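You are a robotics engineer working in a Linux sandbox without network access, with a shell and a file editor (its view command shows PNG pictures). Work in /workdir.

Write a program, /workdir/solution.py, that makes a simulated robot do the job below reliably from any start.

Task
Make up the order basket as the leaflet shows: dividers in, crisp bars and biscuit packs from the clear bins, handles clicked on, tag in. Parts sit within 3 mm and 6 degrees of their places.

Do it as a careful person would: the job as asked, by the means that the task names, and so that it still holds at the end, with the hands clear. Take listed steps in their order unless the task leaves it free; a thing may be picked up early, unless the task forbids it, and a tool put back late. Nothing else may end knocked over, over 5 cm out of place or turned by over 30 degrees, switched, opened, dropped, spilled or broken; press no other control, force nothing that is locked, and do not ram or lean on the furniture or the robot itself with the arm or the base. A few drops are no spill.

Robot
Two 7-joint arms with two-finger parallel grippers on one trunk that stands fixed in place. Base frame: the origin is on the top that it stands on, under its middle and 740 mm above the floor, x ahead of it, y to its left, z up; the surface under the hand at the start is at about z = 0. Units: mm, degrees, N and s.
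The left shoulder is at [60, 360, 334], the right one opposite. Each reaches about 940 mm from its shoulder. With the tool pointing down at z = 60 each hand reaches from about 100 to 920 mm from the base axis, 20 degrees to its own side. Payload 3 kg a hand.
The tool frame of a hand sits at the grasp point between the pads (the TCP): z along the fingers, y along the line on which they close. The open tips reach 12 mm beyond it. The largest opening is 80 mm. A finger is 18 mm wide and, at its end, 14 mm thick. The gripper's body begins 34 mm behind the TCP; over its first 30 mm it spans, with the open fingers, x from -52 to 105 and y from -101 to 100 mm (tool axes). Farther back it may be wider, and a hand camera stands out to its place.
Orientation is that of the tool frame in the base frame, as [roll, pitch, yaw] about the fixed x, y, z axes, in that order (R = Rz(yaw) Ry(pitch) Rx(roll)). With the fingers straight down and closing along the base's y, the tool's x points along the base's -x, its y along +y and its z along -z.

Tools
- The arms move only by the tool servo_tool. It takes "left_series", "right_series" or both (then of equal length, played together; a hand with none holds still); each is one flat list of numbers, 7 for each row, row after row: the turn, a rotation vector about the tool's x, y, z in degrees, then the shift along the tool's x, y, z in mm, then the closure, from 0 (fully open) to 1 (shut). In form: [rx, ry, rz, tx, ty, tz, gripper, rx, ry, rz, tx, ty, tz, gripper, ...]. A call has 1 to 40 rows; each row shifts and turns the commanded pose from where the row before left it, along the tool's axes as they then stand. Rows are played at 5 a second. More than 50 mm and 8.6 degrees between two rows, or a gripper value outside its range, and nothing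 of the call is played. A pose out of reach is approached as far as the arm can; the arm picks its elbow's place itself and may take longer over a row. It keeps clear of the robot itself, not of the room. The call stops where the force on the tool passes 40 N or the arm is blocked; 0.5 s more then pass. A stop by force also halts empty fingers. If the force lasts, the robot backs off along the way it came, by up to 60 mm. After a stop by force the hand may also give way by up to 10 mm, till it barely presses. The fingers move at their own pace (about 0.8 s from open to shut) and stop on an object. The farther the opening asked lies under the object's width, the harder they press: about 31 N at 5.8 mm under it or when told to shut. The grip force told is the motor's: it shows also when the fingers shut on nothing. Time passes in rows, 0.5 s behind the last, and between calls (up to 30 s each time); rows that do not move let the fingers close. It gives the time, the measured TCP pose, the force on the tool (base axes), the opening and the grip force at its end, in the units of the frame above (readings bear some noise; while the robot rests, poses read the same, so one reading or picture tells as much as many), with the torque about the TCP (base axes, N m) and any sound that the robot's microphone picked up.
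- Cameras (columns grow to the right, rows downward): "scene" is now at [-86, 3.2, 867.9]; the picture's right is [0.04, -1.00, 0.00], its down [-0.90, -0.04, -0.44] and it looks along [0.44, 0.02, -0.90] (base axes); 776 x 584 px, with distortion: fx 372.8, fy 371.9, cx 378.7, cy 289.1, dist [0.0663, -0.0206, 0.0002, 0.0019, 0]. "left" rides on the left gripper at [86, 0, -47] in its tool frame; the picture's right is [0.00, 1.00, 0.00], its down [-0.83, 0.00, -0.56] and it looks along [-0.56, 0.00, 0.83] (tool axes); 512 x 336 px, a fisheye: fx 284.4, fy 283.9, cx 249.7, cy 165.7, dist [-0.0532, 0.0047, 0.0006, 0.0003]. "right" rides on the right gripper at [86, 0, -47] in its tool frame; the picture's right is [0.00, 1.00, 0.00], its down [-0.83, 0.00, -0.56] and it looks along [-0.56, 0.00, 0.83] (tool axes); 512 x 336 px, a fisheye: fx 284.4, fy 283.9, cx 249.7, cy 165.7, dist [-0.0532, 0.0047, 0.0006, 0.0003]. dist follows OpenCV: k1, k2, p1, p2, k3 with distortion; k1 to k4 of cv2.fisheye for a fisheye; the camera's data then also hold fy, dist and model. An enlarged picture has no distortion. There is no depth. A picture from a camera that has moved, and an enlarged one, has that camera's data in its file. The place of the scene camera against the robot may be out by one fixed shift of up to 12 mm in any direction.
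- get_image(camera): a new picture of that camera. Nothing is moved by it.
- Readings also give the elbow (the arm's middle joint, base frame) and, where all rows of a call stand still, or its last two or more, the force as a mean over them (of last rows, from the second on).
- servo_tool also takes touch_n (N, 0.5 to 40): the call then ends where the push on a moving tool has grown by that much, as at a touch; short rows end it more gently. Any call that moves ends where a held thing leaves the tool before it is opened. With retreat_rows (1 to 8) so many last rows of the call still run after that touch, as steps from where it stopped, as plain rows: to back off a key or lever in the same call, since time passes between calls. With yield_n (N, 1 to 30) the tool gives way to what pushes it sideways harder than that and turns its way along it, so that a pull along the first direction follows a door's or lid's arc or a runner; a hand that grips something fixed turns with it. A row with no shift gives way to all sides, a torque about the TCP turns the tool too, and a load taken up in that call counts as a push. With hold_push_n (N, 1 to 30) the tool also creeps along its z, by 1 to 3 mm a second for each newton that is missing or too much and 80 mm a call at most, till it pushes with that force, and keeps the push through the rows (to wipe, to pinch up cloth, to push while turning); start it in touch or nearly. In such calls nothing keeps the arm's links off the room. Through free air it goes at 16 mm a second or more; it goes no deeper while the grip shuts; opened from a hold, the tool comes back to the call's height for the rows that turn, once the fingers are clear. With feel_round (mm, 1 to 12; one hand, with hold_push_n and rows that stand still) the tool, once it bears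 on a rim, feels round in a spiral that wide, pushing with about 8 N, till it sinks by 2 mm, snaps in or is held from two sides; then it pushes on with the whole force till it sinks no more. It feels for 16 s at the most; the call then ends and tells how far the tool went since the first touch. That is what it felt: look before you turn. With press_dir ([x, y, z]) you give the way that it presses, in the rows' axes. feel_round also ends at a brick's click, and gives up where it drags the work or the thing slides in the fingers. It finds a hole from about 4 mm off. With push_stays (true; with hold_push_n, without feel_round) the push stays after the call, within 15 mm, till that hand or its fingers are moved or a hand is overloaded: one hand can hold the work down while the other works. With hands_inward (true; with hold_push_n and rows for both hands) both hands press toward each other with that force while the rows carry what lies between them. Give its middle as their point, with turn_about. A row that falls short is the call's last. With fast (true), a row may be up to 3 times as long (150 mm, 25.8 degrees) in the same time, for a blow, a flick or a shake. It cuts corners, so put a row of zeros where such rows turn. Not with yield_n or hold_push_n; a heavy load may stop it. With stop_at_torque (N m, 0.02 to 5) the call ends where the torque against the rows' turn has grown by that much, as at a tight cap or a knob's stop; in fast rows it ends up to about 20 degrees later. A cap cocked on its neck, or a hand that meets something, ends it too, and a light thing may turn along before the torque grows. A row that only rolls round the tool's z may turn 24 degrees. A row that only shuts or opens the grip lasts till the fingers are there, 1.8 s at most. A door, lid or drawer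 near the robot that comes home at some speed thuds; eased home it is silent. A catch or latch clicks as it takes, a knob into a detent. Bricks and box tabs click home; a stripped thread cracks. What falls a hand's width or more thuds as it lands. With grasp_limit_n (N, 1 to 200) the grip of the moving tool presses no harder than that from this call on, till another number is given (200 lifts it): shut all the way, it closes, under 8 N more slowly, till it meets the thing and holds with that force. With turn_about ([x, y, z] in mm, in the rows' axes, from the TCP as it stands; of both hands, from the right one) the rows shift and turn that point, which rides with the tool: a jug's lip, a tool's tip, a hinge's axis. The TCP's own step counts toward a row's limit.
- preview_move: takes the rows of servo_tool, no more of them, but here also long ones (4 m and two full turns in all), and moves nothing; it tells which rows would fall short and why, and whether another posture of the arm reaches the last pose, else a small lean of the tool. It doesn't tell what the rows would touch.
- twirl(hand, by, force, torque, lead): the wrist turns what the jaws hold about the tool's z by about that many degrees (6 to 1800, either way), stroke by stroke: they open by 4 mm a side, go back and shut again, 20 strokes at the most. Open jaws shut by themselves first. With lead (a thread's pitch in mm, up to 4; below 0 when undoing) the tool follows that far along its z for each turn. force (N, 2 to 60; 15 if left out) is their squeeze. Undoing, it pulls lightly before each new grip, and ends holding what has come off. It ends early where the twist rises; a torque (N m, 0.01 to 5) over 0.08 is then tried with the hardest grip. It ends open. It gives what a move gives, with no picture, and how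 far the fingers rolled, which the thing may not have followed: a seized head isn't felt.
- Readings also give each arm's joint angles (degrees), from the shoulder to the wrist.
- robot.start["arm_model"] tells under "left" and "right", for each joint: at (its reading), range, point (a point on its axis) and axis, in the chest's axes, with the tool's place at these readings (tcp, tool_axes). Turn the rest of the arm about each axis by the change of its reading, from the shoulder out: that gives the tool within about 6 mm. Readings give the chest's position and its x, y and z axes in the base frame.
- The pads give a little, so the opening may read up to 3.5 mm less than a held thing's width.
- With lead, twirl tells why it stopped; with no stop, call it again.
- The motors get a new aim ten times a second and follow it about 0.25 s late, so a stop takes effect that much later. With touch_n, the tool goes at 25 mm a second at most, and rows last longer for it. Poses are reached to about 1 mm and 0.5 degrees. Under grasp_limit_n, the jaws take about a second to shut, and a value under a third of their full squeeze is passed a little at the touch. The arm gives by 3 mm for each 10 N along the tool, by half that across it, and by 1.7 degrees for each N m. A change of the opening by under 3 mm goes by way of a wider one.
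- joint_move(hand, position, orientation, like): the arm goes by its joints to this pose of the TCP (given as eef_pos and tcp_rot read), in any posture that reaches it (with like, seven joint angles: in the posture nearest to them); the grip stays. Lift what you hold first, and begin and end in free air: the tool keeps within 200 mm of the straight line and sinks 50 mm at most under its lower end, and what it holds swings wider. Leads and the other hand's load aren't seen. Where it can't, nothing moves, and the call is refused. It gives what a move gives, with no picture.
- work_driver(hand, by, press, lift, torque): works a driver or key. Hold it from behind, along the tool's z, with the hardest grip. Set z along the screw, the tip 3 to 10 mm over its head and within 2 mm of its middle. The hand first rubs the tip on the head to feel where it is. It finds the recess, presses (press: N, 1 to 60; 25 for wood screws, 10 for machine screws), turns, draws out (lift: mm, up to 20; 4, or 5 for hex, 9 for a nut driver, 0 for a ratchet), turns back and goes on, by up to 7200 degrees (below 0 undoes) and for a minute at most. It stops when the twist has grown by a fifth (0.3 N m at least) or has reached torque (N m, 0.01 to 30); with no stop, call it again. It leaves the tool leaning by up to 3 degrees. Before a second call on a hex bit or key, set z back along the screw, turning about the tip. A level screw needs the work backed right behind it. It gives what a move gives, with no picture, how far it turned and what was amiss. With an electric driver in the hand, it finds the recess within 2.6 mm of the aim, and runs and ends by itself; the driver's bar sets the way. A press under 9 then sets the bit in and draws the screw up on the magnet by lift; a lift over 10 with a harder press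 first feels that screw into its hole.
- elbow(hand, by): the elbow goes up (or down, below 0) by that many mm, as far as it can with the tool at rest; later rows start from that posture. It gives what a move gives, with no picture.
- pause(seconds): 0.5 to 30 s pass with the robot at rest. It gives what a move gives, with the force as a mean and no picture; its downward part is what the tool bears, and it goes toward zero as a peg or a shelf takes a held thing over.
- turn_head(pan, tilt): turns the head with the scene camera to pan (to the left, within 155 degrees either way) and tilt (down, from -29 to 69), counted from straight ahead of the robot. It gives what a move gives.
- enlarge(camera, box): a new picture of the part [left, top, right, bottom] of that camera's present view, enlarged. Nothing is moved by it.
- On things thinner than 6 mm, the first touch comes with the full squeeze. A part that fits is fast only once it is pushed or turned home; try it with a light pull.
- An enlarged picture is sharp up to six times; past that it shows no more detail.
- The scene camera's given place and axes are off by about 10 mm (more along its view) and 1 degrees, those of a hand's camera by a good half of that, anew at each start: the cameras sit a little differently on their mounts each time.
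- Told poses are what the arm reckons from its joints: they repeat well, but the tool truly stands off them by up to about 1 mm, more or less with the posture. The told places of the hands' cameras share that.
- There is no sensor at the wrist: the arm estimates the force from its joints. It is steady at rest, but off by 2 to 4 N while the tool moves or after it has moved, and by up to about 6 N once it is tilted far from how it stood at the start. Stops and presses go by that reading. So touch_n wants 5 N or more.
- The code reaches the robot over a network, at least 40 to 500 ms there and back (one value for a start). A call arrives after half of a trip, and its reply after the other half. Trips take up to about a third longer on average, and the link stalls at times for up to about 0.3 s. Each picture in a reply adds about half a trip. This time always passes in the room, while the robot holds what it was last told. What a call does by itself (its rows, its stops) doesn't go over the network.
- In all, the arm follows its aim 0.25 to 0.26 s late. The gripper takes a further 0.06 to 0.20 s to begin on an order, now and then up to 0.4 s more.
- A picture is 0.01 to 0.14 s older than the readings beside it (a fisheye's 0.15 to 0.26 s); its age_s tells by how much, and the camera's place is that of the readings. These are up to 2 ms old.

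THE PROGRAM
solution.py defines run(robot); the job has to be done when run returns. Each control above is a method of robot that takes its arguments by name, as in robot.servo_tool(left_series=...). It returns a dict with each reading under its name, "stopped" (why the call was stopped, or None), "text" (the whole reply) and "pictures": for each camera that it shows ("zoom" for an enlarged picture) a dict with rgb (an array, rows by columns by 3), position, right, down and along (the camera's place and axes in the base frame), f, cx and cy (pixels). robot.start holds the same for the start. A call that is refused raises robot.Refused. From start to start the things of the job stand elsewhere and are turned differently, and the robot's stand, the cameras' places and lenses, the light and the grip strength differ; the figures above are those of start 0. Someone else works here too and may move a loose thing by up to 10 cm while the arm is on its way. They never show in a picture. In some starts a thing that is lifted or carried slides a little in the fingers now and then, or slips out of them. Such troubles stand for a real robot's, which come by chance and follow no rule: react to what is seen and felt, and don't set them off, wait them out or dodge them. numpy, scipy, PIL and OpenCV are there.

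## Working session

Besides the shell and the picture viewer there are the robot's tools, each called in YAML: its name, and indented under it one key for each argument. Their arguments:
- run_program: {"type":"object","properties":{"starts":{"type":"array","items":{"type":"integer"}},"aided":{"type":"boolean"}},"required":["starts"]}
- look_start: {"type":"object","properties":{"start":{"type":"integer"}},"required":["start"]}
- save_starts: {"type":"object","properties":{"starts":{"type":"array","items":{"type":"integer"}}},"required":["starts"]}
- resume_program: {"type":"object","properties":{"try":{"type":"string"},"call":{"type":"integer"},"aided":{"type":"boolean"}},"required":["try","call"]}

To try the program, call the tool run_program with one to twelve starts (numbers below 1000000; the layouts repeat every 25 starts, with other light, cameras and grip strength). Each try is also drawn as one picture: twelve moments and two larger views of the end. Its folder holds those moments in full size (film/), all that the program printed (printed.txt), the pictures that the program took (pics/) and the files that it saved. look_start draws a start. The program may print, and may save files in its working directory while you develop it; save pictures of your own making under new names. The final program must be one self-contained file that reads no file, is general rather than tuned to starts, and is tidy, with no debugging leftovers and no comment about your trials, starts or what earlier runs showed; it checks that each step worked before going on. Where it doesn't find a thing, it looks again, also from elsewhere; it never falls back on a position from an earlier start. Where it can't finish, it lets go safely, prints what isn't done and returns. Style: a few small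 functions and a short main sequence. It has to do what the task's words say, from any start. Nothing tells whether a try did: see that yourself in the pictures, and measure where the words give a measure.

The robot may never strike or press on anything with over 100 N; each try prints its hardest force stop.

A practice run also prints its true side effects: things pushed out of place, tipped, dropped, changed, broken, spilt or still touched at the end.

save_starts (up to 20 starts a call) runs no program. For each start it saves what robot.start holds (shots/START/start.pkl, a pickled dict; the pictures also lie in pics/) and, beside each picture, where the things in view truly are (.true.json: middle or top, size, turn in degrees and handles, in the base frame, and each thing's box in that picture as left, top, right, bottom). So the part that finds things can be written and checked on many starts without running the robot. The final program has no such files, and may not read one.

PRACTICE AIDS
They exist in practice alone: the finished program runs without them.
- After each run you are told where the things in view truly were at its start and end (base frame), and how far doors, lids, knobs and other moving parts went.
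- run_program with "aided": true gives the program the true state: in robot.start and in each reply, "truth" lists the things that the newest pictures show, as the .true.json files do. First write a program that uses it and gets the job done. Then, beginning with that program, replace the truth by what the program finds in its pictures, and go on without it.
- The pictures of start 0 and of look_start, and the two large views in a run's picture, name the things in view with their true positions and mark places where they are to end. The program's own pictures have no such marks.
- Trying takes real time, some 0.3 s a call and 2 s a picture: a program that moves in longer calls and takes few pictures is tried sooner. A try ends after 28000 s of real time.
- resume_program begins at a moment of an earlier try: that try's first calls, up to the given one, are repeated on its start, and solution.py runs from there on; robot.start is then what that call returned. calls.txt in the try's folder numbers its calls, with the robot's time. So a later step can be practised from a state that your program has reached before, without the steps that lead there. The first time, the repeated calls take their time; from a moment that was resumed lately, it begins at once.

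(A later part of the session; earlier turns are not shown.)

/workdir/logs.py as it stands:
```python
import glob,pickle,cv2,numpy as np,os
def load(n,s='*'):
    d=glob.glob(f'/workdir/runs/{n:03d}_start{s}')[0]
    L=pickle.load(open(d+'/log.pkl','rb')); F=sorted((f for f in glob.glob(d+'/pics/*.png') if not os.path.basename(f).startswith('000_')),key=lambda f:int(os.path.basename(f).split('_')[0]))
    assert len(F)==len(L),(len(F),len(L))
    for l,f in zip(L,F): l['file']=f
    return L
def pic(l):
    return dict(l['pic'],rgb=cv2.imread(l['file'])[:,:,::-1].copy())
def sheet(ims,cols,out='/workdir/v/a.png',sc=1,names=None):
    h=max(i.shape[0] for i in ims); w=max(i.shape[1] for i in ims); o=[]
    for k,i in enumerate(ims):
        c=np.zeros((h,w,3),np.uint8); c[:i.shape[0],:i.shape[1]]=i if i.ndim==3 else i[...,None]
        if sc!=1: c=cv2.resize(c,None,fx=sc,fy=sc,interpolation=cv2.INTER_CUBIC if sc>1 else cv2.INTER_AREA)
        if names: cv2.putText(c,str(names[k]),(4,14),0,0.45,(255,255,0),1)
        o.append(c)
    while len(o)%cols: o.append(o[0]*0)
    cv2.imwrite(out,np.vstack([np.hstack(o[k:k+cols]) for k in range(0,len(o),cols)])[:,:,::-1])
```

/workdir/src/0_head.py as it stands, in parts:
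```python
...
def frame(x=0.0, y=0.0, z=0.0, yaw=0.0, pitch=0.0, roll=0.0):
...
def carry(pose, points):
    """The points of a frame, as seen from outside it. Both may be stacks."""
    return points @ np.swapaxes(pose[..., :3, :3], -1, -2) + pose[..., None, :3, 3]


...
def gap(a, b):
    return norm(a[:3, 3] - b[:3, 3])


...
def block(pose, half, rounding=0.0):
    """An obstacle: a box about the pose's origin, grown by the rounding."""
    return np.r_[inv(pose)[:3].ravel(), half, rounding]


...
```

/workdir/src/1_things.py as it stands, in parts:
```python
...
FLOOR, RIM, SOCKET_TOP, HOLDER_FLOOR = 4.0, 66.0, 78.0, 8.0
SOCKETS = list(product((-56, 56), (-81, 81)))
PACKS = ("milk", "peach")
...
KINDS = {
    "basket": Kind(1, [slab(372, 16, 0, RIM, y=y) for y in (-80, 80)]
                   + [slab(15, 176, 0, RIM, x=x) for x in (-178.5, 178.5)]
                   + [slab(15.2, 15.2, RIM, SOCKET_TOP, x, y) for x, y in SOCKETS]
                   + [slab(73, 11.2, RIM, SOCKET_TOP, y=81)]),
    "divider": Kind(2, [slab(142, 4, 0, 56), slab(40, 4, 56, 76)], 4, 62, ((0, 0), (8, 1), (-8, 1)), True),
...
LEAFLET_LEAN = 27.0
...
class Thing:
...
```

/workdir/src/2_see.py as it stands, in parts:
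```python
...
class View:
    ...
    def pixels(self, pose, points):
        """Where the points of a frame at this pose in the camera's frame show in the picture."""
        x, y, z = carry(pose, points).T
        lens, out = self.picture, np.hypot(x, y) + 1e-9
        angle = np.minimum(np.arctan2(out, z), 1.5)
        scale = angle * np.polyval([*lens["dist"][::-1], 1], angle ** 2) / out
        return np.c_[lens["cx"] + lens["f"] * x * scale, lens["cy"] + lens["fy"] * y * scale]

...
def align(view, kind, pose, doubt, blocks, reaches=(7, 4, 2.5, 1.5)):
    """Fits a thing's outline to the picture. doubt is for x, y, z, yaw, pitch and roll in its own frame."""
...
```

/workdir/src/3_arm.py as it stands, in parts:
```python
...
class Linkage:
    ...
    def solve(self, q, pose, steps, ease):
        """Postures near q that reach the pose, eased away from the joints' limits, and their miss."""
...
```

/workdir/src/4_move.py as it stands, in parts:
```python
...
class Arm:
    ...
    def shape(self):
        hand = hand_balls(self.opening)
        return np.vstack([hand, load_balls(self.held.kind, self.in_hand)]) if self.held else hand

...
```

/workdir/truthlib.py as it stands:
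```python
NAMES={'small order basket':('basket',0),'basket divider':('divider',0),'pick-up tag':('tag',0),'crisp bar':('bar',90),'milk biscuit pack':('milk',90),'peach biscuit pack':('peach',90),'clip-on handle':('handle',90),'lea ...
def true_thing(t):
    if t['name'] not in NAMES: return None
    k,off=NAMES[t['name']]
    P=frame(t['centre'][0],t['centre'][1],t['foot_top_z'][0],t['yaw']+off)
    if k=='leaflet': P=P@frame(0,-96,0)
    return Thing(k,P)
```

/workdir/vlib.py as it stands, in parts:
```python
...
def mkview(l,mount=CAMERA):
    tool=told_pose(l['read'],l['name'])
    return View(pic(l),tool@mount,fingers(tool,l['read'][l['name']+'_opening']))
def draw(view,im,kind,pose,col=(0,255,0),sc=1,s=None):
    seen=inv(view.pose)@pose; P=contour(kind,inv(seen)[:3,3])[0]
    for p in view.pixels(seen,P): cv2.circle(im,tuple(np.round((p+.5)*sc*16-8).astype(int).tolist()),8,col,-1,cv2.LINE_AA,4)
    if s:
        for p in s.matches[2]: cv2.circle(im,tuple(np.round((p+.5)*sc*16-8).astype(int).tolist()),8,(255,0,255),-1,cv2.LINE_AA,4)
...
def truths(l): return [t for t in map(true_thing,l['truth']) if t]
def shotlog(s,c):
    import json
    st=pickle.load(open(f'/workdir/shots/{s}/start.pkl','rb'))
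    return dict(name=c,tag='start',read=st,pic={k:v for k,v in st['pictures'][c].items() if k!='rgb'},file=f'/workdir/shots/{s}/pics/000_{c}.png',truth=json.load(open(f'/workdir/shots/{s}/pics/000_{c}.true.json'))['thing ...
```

View /workdir/v/a.png

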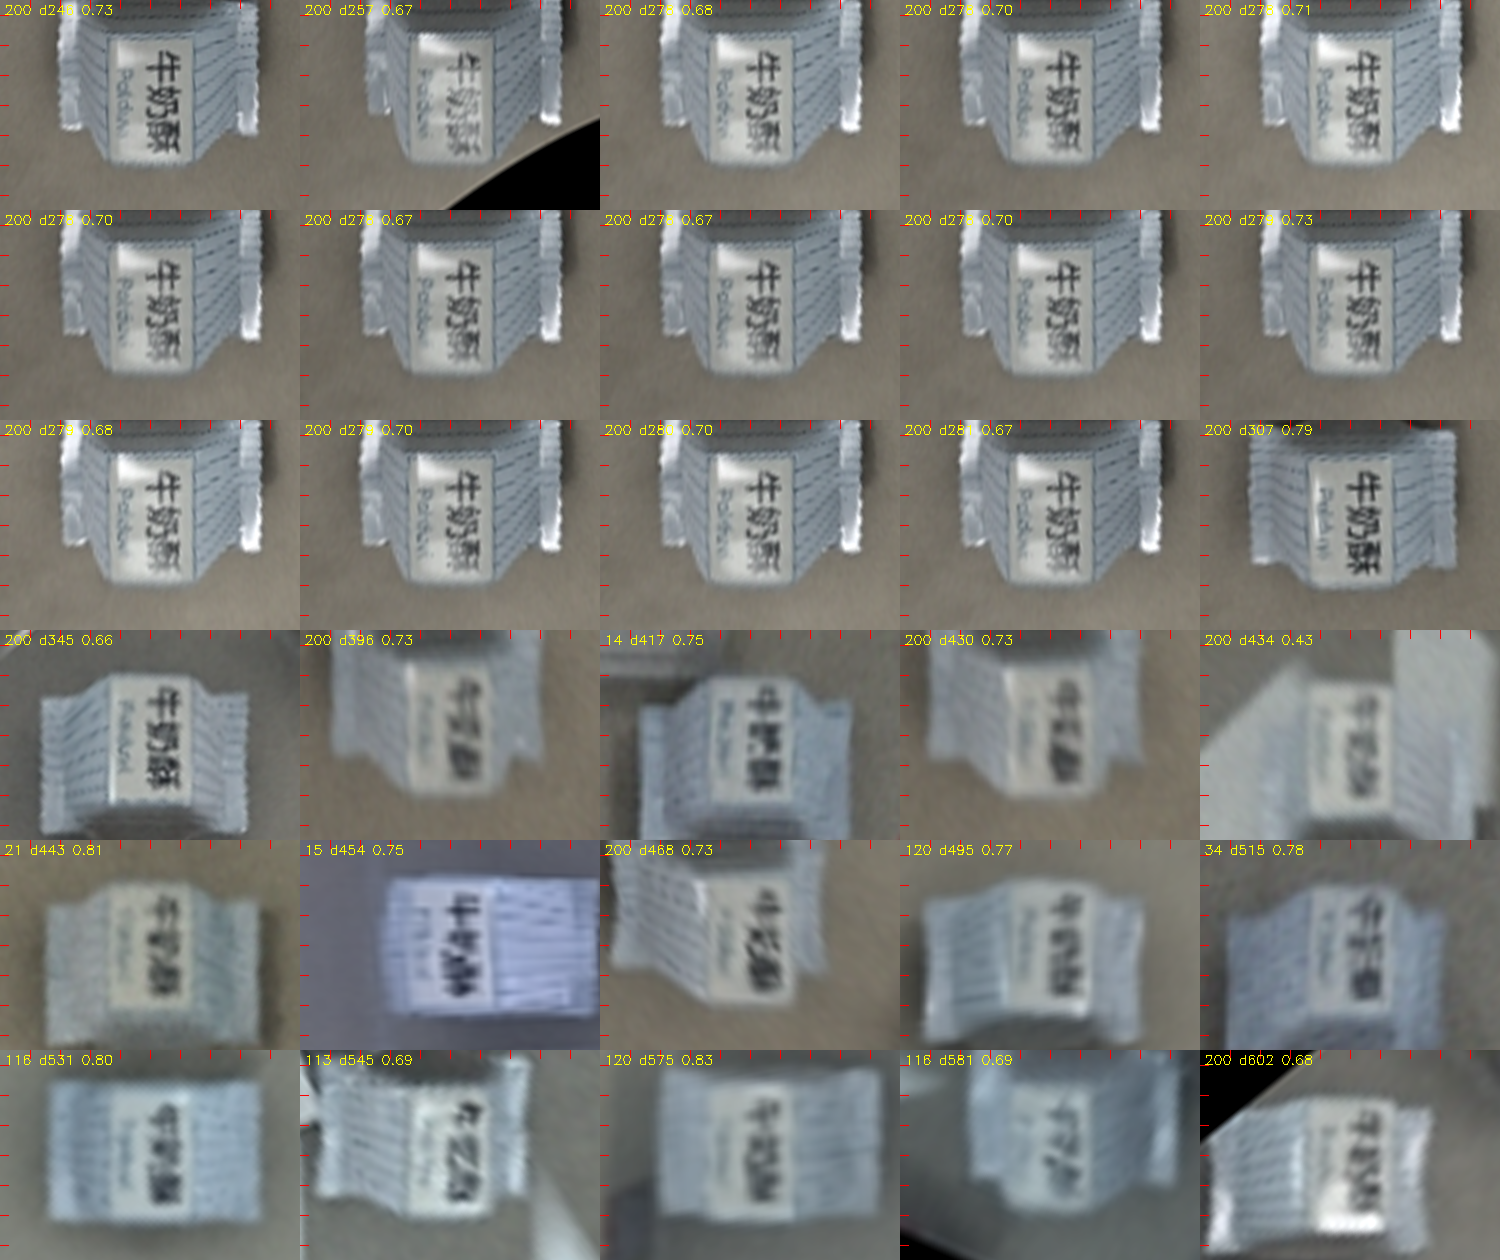

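```bash
cd /workdir; cat > t6.py <<'E'
from vlib import *
rows=[]
LL=[(s,shotlog(s,c)) for s in range(40) for c in('left','right')]+[(100+s,l) for s in(9,13,16,20) for l in load(13,s)[1:]]+[(200,l) for l in (load(11)+load(12))[::4] if l['name']!='scene']
PT={'bar':[(x,y,27) for x in(-36,36) for y in(-8,0,8)],'peach':[(x,y,24) for x in(-22,22) for y in(-12,0,12)],'handle':[(x,0,87) for x in range(-50,51,20)],'tag':[(x,0,46) for x in(-25,-10,10,25)],'divider':[(x,0,44) for x in(-50,-20,20,50)],'basket':[(x,y,66) for x in(-140,-110,110,140) for y in(-80,80)]}
PT['milk']=PT['peach']
PT['bar.label']=[(x,y,27) for x in(-25,0,25) for y in(-8,8)]; PT['milk.label']=[(x,y,30) for x in(-11,12) for y in(-12,0,12)]
ims=[]
for s,l in LL:
    v=mkview(l); rgb=cv2.GaussianBlur(v.picture['rgb'].astype(float),(0,0),.7)
    low=rgb[270:].reshape(-1,3); m=low.min(1); white=np.median(low[m>np.percentile(m,70)],0)
    lg=np.log(rgb/white+0.2)
    if s<40 and l['name']=='right': ims.append(np.clip(rgb/white*150,0,255).astype(np.uint8))
    for t in truths(l):
        if t.kind not in PT: continue
        a=align(v,t.kind,t.pose,[10,10,3,2,.3,.3],[],(12,8,4,2))
        if a.shown<.8 or a.support<(.65 if t.kind!='divider' else .5): continue
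        for k in PT:
            if k.split('.')[0]!=t.kind: continue
            px=np.round(v.pixels(inv(v.pose)@a.pose,np.array(PT[k],float))).astype(int); px=px[(px>=0).all(1)&(px<[512,336]).all(1)]
            if len(px)<3: continue
            rows.append((s,l['name'],k,np.median(lg[px[:,1],px[:,0]],0)))
    rows.append((s,l['name'],'table',np.median(lg[:230].reshape(-1,3),0)))
for k in list(PT)+['table']:
    C=np.array([r[3] for r in rows if r[2]==k]); X=np.c_[C[:,0]-C[:,1],C[:,2]-C[:,1],C.mean(1)]
    print(k,len(C),'R-G',np.percentile(X[:,0],[0,5,50,95,100]),'B-G',np.percentile(X[:,1],[0,5,50,95,100]),'L',np.percentile(X[:,2],[0,5,50,95,100]))
os.system('rm -f v/a.png'); sheet(ims,8,sc=.4)
E
python3 t6.py
```

```text
bar 157 R-G [0.05 0.22 0.28 0.34 0.4 ] B-G [-0.78 -0.6  -0.44 -0.33 -0.09] L [-0.49 -0.24 -0.04  0.15  0.27]
peach 102 R-G [0.14 0.24 0.34 0.43 0.5 ] B-G [0.09 0.14 0.21 0.27 0.31] L [-0.52 -0.07  0.14  0.27  0.39]
handle 105 R-G [0.53 0.6  0.96 1.17 1.22] B-G [-0.17 -0.15 -0.09 -0.01  0.03] L [-0.64 -0.61 -0.38  0.06  0.22]
tag 70 R-G [0.06 0.07 0.09 0.13 0.15] B-G [-0.87 -0.84 -0.67 -0.43 -0.32] L [-0.32 -0.25 -0.09  0.24  0.35]
divider 147 R-G [-0.1  -0.06 -0.01  0.02  0.06] B-G [-0.05 -0.02  0.03  0.08  0.1 ] L [-0.71 -0.66 -0.47 -0.19 -0.08]
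basket 52 R-G [-0.05 -0.05 -0.02  0.02  0.04] B-G [-0.02 -0.01  0.01  0.07  0.08] L [0.21 0.22 0.33 0.5  0.62]
milk 69 R-G [-0.09 -0.08 -0.05  0.02  0.06] B-G [-0.04 -0.01  0.05  0.11  0.12] L [0.01 0.05 0.24 0.37 0.44]
bar.label 157 R-G [-0.55 -0.31 -0.03  0.1   0.29] B-G [-0.4  -0.23 -0.14  0.02  0.05] L [-0.72 -0.59 -0.43 -0.11  0.17]
milk.label 69 R-G [-0.06 -0.05 -0.02  0.05  0.09] B-G [-0.09 -0.06  0.    0.07  0.08] L [-0.03  0.15  0.36  0.46  0.6 ]
table 161 R-G [-0.08 -0.01  0.04  0.08  0.12] B-G [-0.1  -0.09 -0.06  0.01  0.04] L [-0.18 -0.13  0.01  0.19  0.34]
```

View /workdir/v/a.png

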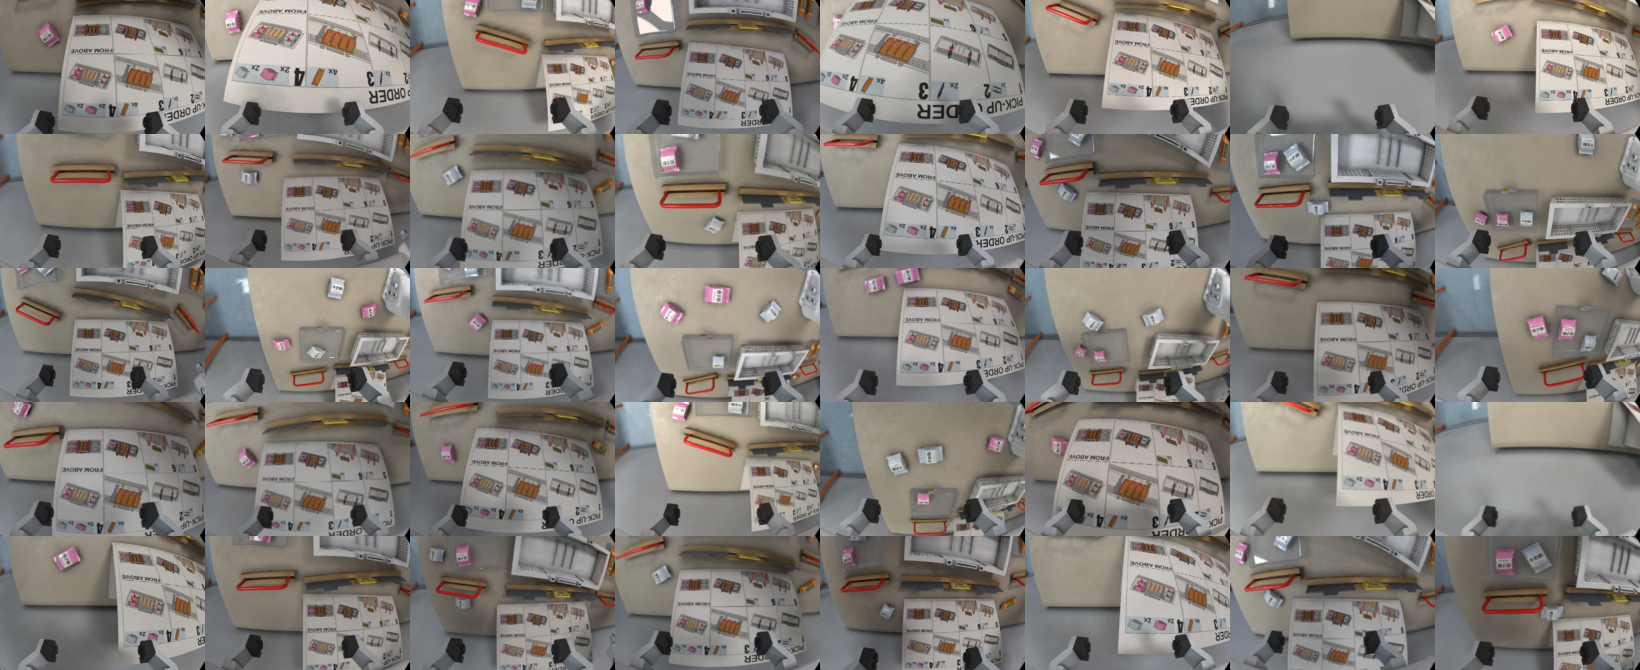

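```bash
cd /workdir; cat > src/2_see.py <<'E'


# ------------------------------------------------------------------------------------- seeing

# Colours are (red over green, blue over green, lightness), in logarithms against the gripper's white.
# A paint has a cue, which is about 1 higher on it than around it, and its least and greatest colour.
PAINTS = {name: np.array(rows, np.float32) for name, rows in {
    "white": [(-4, 7, 7), (-0.08, -0.08, -0.4), (0.08, 0.12, 9)],
    "dark": [(0, 0, -7), (-9, -9, -9), (9, 9, 9)],
    "slate": [(-5, 5, -3), (-0.13, -0.02, -1.1), (0.04, 0.15, -0.1)],
    "yellow": [(-2, -4, 0), (-0.02, -1.2, -0.6), (0.16, -0.3, 9)],
    "red": [(3, 1, 0), (0.5, -0.25, -9), (9, 0.1, 9)],
    "orange": [(3, -3, 0), (0.15, -1.2, -9), (0.5, -0.25, 9)],
    "teal": [(-4, 2, -1), (-9, -0.25, -9), (0.02, 0.1, 0.05)],
    "pink": [(4, 5, 0), (0.15, 0.06, -9), (0.6, 0.4, 9)],
    "bluish": [(-9, 10, 1), (-0.14, 0.01, -0.6), (0.03, 0.18, 9)],
    "cream": [(0, -9, 3), (-0.08, -0.13, -0.5), (0.15, 0.1, 9)],
}.items()}
CELL = 4


def level(length, width, z, x=0.0, y=0.0):
    """The corners of a level rectangle."""
    return np.array(list(product((x - length / 2, x + length / 2), (y - width / 2, y + width / 2), (z - 0.1, z))))


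def plate(length, bottom, top):
    return np.vstack([level(length, 4, bottom), level(length, 4, top)])


def pillow(length, top_length, width, height, bevel):
    """A sealed wrapper: a body that runs out into flat ends."""
    return np.vstack([level(length, width, height / 2), level(top_length, width - 2 * bevel, height),
                      level(top_length, width, height - bevel), level(top_length, width, bevel)])


def bow():
    """The handle: a round tube on two square feet."""
    rings = [(side * (63 + (18 + 5 * np.cos(a)) * np.cos(t)), 5 * np.sin(a), 67 + (18 + 5 * np.cos(a)) * np.sin(t))
             for side, t, a in product((-1, 1), np.linspace(0, np.pi / 2, 7), np.linspace(-np.pi / 2, np.pi / 2, 5))]
    return np.vstack([rings, level(170, 8, 0.1), level(172, 4, 12), level(162, 10, 12)])


def figure(x, up, length, width, slant):
    """A drawing on the leaflet."""
    return carry(frame(roll=90 - LEAFLET_LEAN) @ frame(x, up, yaw=slant), level(length, width, 0))


# What each kind looks like: convex bodies and their paints.
LABEL = [(level(27.5, 41, 30), "cream"), (level(11, 34, 30, x=4.3), "dark")]
LOOKS = {
    "basket": [(level(372, 176, RIM), "white"), (level(342, 144, RIM), "dark"),
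               (level(73.2, 11.2, SOCKET_TOP, y=81), "white"), (level(66.6, 4.6, 76, y=81), "dark")]
    + [(level(8.6, 8.6, 75.5, *at), "dark") for at in SOCKETS],
    "leaflet": [(figure(0, 148.5, 420, 297, 0), "white"), (figure(152, 62, 91, 43, 0), "dark"),
                (figure(48, 68, 78, 39, -16), "dark"), (figure(50, 195, 57, 40, -13), "orange")]
    + [(figure(x, up, 78, 38, -15), "dark") for x, up in ((-151, 188), (-50, 188), (150, 188), (-152, 44))],
    "divider": [(plate(142, 0, 56), "slate"), (plate(40, 56, 76), "slate")],
    "tag": [(plate(66, 0, 52), "yellow")],
    "handle": [(bow(), "red")],
    "bar": [(pillow(123, 80, 30, 28, 4), "orange"), (level(59, 21, 27.5), "teal")],
    "peach": [(pillow(70, 29, 46, 30, 2), "pink")] + LABEL,
    "milk": [(pillow(70, 29, 46, 30, 2), "bluish")] + LABEL,
}


@lru_cache(None)
def edges(kind):
    """Points along the bodies' edges, as (n, 7, 3): place, step to the next, both faces' normals, paint."""
    found = []
    for corners, paint in LOOKS[kind]:
        hull = ConvexHull(corners)
        for face, corner in product(range(len(hull.simplices)), range(3)):
            other = hull.neighbors[face, corner]
            normals = hull.equations[[face, other], :3]
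            a, b = corners[np.delete(hull.simplices[face], corner)]
            if face < other and normals[0] @ normals[1] < 0.9999 and norm(b - a) > 0.5:
                count = int(np.clip(norm(b - a) / 4, 2, 40))
                found += [(a + (b - a) * (i + 0.5) / count, (b - a) / count, *normals, *PAINTS[paint])
                          for i in range(count)]
    x, _, z = np.abs(found)[:, 0].T
    unreal = {"handle": (x < 76) & (z < 20), "divider": (x < 19.9) & (np.abs(z - 56) < 0.2)}
    return np.array(found)[~unreal.get(kind, x < 0)]


def contour(kind, eye):
    """The edge points on the outline as seen from the eye: places, steps, outward directions, paints."""
    places, steps, first, second = edges(kind).swapaxes(0, 1)[:4]
    sight = places - eye
    outward = np.cross(sight, steps)
    outward *= (np.sign((outward * (first + second)).sum(1)) / (norm(outward, axis=1) + 1e-9))[:, None]
    on = (first * sight).sum(1) * (second * sight).sum(1) < 0
    return places[on], steps[on], outward[on], edges(kind)[on, 4:]


def likeness(colours, paints):
    """1 for colours within the paints' range, falling to 0 outside it."""
    beyond = np.maximum(paints[..., 1, :] - colours, colours - paints[..., 2, :]) * np.float32([12, 12, 5])
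    return np.clip(1 - np.maximum(np.maximum(beyond[..., 0], beyond[..., 1]), beyond[..., 2]), 0, 1)


def hidden(eye, points, blocks):
    """Which points lie behind a block."""
    blocks = np.array(blocks)
    into, half = blocks[:, :12].reshape(-1, 3, 4), blocks[:, 12:15, None] + blocks[:, 15:, None]
    origin = (into @ [*eye, 1])[..., None]
    sight = into[..., :3] @ (points - eye).T + 1e-9
    a, b = (-half - origin) / sight, (half - origin) / sight
    enters, leaves = np.minimum(a, b).max(1), np.maximum(a, b).min(1)
    return ((enters < leaves) & (enters > 0) & (enters < 1 - 6 / norm(points - eye, axis=1))).any(0)


class View:
    """A hand camera's picture, with the camera's pose and the blocks of the hand before it."""

    def __init__(self, picture, pose, hand):
        self.lens, self.pose, self.hand = picture, pose, hand
        rgb = cv2.GaussianBlur(picture["rgb"].astype(np.float32), (0, 0), 0.7)
        gripper = rgb[-len(rgb) // 5:].reshape(-1, 3)
        white = np.median(gripper[gripper.min(1) >= np.percentile(gripper.min(1), 70)], axis=0)
        self.image = np.log(rgb / (white + 1) + 0.2) @ np.float32([[1, 0, 1 / 3], [-1, -1, 1 / 3], [0, 1, 1 / 3]])
        self.corner, self.plans = np.array([-200, pose[1, 3] - 640]), {}

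    def pixels(self, pose, points):
        """Where the points of a frame at this pose in the camera's frame show in the picture."""
        x, y, z = carry(pose, points).T
        lens, out = self.lens, np.hypot(x, y) + 1e-9
        angle = np.minimum(np.arctan2(out, z), 1.5)
        scale = angle * np.polyval([*lens["dist"][::-1], 1], angle ** 2) / out
        return np.c_[lens["cx"] + lens["f"] * x * scale, lens["cy"] + lens["fy"] * y * scale]

    def colours(self, pixels):
        return cv2.remap(self.image, pixels.astype(np.float32), None, cv2.INTER_LINEAR, borderValue=(np.nan,) * 3)

    def plan(self, z):
        """The picture laid on the level plane at this height, in cells along x and y from the corner."""
        if z not in self.plans:
            knots = self.corner + (np.indices((68, 80)).reshape(2, -1).T * 4 + 1.5) * CELL
            pixels = self.pixels(inv(self.pose) @ frame(z=z), np.pad(knots, ((0, 0), (0, 1))))
            self.plans[z] = self.colours(cv2.resize(pixels.reshape(68, 80, 2), None, fx=4, fy=4))
        return self.plans[z]


@dataclass
class Sighting:
    pose: np.ndarray
    shown: float        # the share of the outline that is in view
    support: float      # the share of that on which the picture has a fitting edge
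    matches: tuple


def match(view, kind, pose, reach, blocks):
    """Looks for the picture's edges within reach (mm) of the outline of a thing at this pose."""
    seen = inv(view.pose) @ pose
    places, steps, outward, paints = contour(kind, inv(seen)[:3, 3])
    at = view.pixels(seen, places)
    along, out = view.pixels(seen, places + steps) - at, view.pixels(seen, places + outward) - at
    weights = np.minimum(norm(along, axis=1) / 3, 1)
    along /= norm(along, axis=1, keepdims=True) + 1e-9
    normals = along[:, ::-1] * [1, -1]
    normals *= np.sign((normals * out).sum(1, keepdims=True))
    reaches = np.clip(reach * norm(out, axis=1, keepdims=True), 1.3, 30)
    span = int(reaches.max() + 1)
    lines = at[:, None] + np.arange(-span - 2, span + 3)[:, None] * normals[:, None]
    colours = sum(view.colours(lines + shift * along[:, None]) for shift in (-1, 0, 1)) / 3
    contrast = ((colours[:, :-2] - colours[:, 2:]) * paints[:, :1]).sum(2)
    before, here, after = contrast[:, :-2], contrast[:, 1:-1], contrast[:, 2:]
    peaks = (here >= before) & (here > after) & (here > 0.12)
    offsets = np.arange(-span, span + 1) + (after - before) / np.where(peaks, 4 * here - 2 * (before + after), np.inf)
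    strength = np.tanh(here * 2) * likeness(colours[:, :-4], paints[:, None])
    merit = np.where(peaks & (np.abs(offsets) < reaches), strength * np.exp(-0.5 * (offsets / reaches) ** 2), 0)
    shown = np.isfinite(here[:, span]) & ~hidden(view.pose[:3, 3], carry(pose, places), blocks + view.hand)
    found = np.flatnonzero(shown & (merit.max(1) > 0))
    best = found, merit.argmax(1)[found]
    matches = (places[found], normals[found], at[found] + offsets[best][:, None] * normals[found],
               weights[found] * strength[best])
    support = (weights[found] * np.minimum(strength[best] * 2, 1)).sum() / (weights[shown].sum() + 1)
    return Sighting(pose, weights[shown].sum() / weights.sum(), support, matches)


def misses(view, seen, matches):
    places, normals, pixels, _ = matches
    return ((view.pixels(seen, places) - pixels) * normals).sum(1)


def adjust(misses_at, weights, change, doubt, scale):
    """The change that best removes the misses, but for those far over the scale; doubt is how large it may be."""
    stiffness = np.diag(1 / np.square(doubt))
    for _ in range(3):
        now = misses_at(change)
        slopes = np.array([misses_at(change + step) - now for step in np.eye(len(change)) / 100]) * 100
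        pulls = slopes * weights / (1 + (now / scale) ** 2)
        change = change - np.linalg.solve(pulls @ slopes.T + stiffness, pulls @ now + stiffness @ change)
    return change


def align(view, kind, pose, doubt, blocks, reaches=(7, 4, 2.5, 1.5)):
    """Fits a thing's outline to the picture. doubt is for x, y, z, yaw, pitch and roll in its own frame."""
    change, seen = np.zeros(6), inv(view.pose) @ pose
    for reach in reaches:
        matches = match(view, kind, pose @ frame(*change), reach, blocks).matches
        change = adjust(lambda c: misses(view, seen @ frame(*c), matches), matches[3], change, doubt,
                        0.4 + reach / 4)
    return match(view, kind, pose @ frame(*change), 1.5, blocks)


@lru_cache(None)
def pattern(kind):
    """Pairs of points just inside and just outside a thing's outline, with their paints."""
    face = {"leaflet": (0, -np.cos(np.radians(LEAFLET_LEAN)), np.sin(np.radians(LEAFLET_LEAN)))}
    face = face.get(kind) or ((0, -1, 0) if KINDS[kind].stands else (0, 0, 1))
    places, steps, outward, paints = contour(kind, np.multiply(face, 1e6) + [300, 200, 400])
    marks = np.cumsum(norm(steps, axis=1) * (places[:, 2] > 14))
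    pick = np.searchsorted(marks, np.linspace(1, marks[-1] - 1, int(np.clip(marks[-1] / 14, 20, 70))))
    margin = (8 if kind in ("basket", "leaflet") else 4.5) * outward[pick]
    return places[pick] - margin, places[pick] + margin, paints[pick]


def suspects(view, kind, z, count):
    """The poses on the table at which the picture is most like a thing of this kind."""
    inner, outer, paints = pattern(kind)
    step = min(np.degrees(7 / norm(inner[:, :2], axis=1).max()), 12)
    yaws = np.arange(*{"leaflet": (-120, -60), "milk": (-180, 180)}.get(kind, (-180, 0)), step)
    border, maps = 72, {}

    def shifted(point, paint):
        key = round((point[2] + z) / 6) * 6, paint.tobytes()
        if key not in maps:
            layers = np.float32([view.plan(key[0]) @ paint[0], likeness(view.plan(key[0]), paint)])
            maps[key] = np.pad(layers, ((0, 0), (border, border), (border, border)), constant_values=np.nan)
        row, column = np.round(point[:2] / CELL).astype(int) + border
        return maps[key][:, row:row - 2 * border, column:column - 2 * border]

    scores = np.zeros((len(yaws), *view.plan(0).shape[:2]), np.float32)
    for score, yaw in zip(scores, yaws):
        for a, b, paint in zip(carry(frame(yaw=yaw), inner), carry(frame(yaw=yaw), outer), paints):
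            (cue, like), around = shifted(a, paint), shifted(b, paint)[0]
            score += cv2.patchNaNs(np.clip(cue - around, -1, 1) * like, 0)
    best = scores.max(0) / len(paints)
    tops = np.argwhere((best == maximum_filter(best, 7)) & (best > 0.2))
    tops = sorted(tops, key=lambda top: -best[tuple(top)])[:count]
    return [(frame(*view.corner + top * CELL, z, yaws[scores[:, top[0], top[1]].argmax()]), best[tuple(top)]) for top in tops]
E
cat >> vlib.py <<'E'
def holder(kind,pose): return [block(pose@frame(z=2),(100,22,10))] if kind in KINDS and KINDS[kind].stands and pose[2,3]<20 else []
def zof(kind): return 8 if kind in KINDS and KINDS[kind].stands else 2 if kind in('bar',)+PACKS else 0
E
cat > t5.py <<'E'
from vlib import *
os.system('rm -f v/a.png'); ims=[]
L=load(13,int(sys.argv[1]))
for l in L[1:13]:
    v=mkview(l); im=v.lens['rgb'].copy(); T=truths(l); t0=time.time(); out=[]
    for kind in LOOKS:
        for pose,sc in suspects(v,kind,zof(kind),KINDS[kind].count+2 if kind in KINDS else 2):
            s=max((align(v,kind,pose@frame(yaw=f),[10,10,3,5,.3,.3],holder(kind,pose)+(Thing(kind,pose@frame(yaw=f)).blocks() if kind=='basket' else [])) for f in ((0,180) if kind in('basket','peach') else (0,))),key=lambda s:s.support)
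            near=min([gap(t.pose,s.pose) for t in T if t.kind==kind],default=999)
            if near<25 or s.support>.45: out.append('%s %.2f/%.2f/%.2f%s'%(kind[:3],sc,s.shown,s.support,'*' if near<25 else ''))
            if s.support>.45: draw(v,im,kind,s.pose,(0,255,0) if s.support>.6 else (255,0,0))
    print('%.1fs'%(time.time()-t0),' | '.join(out)); ims.append(im)
sheet(ims,3)
E
python3 t5.py 9
```

```text
4.2s div 0.66/0.06/0.51 | tag 0.58/0.65/0.52 | tag 0.50/0.64/0.61 | tag 0.49/0.65/0.85 | han 0.33/0.88/0.90* | bar 0.65/1.00/0.58* | bar 0.50/0.91/0.66* | bar 0.42/0.65/0.50
3.6s bas 0.51/0.34/0.68* | bas 0.51/0.40/0.48 | div 0.48/0.58/0.45 | div 0.47/0.57/0.56 | han 0.47/0.91/0.91* | bar 0.90/1.00/0.97* | bar 0.80/1.00/0.79* | bar 0.74/1.00/0.70* | bar 0.56/1.00/0.74* | bar 0.53/1.00/0.49
4.1s bas 0.53/0.52/0.85* | bas 0.44/0.70/0.47 | bas 0.44/0.85/0.47 | div 0.62/0.61/0.52 | div 0.59/0.63/0.46 | div 0.56/0.63/0.47 | tag 0.95/0.61/0.92* | tag 0.36/0.62/0.30* | han 0.91/0.91/0.89* | han 0.39/0.90/0.54* | han 0.32/0.91/0.21* | bar 0.93/1.00/0.96* | bar 0.91/1.00/0.96* | bar 0.80/1.00/0.83* | bar 0.70/1.00/0.73*
3.8s div 0.37/0.03/0.61 | han 0.90/0.90/0.76* | pea 0.76/1.00/0.87* | pea 0.41/1.00/0.85* | mil 0.45/1.00/0.67* | mil 0.39/1.00/0.46 | mil 0.38/1.00/0.47
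3.8s bas 0.45/0.31/0.78* | lea 0.68/0.80/0.62 | div 0.45/0.03/0.61 | tag 0.52/0.63/0.86* | tag 0.36/0.62/0.30* | han 0.51/0.92/0.83* | pea 0.89/1.00/0.90* | pea 0.51/1.00/0.87* | mil 0.80/1.00/0.85* | mil 0.70/1.00/0.94* | mil 0.54/1.00/0.54 | mil 0.48/1.00/0.48
4.1s bas 0.60/0.44/0.71* | lea 0.71/0.70/0.71* | div 0.65/0.59/0.68 | div 0.61/0.18/0.52 | tag 0.62/0.56/0.85* | han 0.40/0.88/0.93* | bar 0.73/1.00/0.63* | bar 0.72/1.00/0.73* | bar 0.55/1.00/0.70* | bar 0.42/0.90/0.75* | pea 0.57/1.00/0.75* | mil 0.66/1.00/0.65* | mil 0.64/1.00/0.87*
3.6s bas 0.69/0.48/0.90* | bas 0.50/0.59/0.49 | bas 0.49/0.73/0.45 | lea 0.58/0.71/0.82 | div 0.59/0.63/0.86* | div 0.58/0.63/0.53 | div 0.58/0.62/0.74* | div 0.53/0.61/0.58 | tag 0.93/0.61/0.92* | han 0.67/0.59/0.86* | han 0.36/0.43/0.93* | han 0.32/0.38/0.70* | bar 0.90/1.00/0.95* | bar 0.84/1.00/0.95* | bar 0.82/1.00/0.83* | bar 0.73/1.00/0.77* | bar 0.55/1.00/0.48 | mil 0.44/1.00/0.61*
3.3s bas 0.50/0.92/0.55* | bas 0.49/0.31/0.98* | lea 0.40/0.50/0.64* | div 0.75/0.62/0.87* | div 0.69/0.62/0.70* | tag 1.00/0.61/0.95* | han 0.67/0.70/0.97* | han 0.48/0.46/0.92* | bar 0.82/1.00/0.85* | bar 0.78/1.00/0.62* | bar 0.45/0.62/0.70* | mil 0.45/0.46/0.52*
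3.3s bas 0.55/0.26/0.95* | lea 0.46/0.55/0.66* | div 0.75/0.63/0.76* | div 0.70/0.63/0.71* | div 0.50/0.12/0.68 | tag 0.99/0.61/0.93* | han 0.86/0.88/0.87* | bar 0.65/1.00/0.76* | pea 0.58/0.85/0.71* | pea 0.39/1.00/0.78* | pea 0.39/0.13/0.80 | mil 0.44/0.06/0.66*
3.0s bas 0.57/0.26/0.94* | lea 0.46/0.55/0.65* | div 0.75/0.63/0.77* | div 0.68/0.62/0.72* | tag 0.99/0.61/0.93* | han 0.85/0.88/0.87* | han 0.36/0.66/0.57* | bar 0.65/1.00/0.74* | pea 0.57/0.85/0.71* | pea 0.41/1.00/0.77* | mil 0.42/0.05/0.75* | mil 0.41/0.85/0.55
2.9s bas 0.54/0.84/0.55* | lea 0.33/0.31/0.68 | div 0.74/0.63/0.75* | div 0.57/0.59/0.53 | div 0.55/0.21/0.76* | tag 1.00/0.62/0.93* | han 0.99/0.88/0.89* | bar 0.63/1.00/0.63* | bar 0.62/1.00/0.66* | bar 0.59/1.00/0.51* | bar 0.40/1.00/0.62 | pea 0.76/1.00/0.81* | mil 0.65/1.00/0.60* | mil 0.65/1.00/0.77* | mil 0.49/1.00/0.53
3.5s bas 0.67/0.42/0.65* | lea 0.34/0.46/0.69* | div 0.68/0.60/0.59 | div 0.46/0.63/0.71* | tag 0.88/0.59/0.96* | han 0.47/0.50/0.89* | han 0.37/0.53/0.83* | bar 0.66/1.00/0.81* | bar 0.65/0.87/0.60* | bar 0.37/0.75/0.54* | bar 0.36/1.00/0.29* | pea 0.54/1.00/0.91 | mil 0.35/1.00/0.52
```

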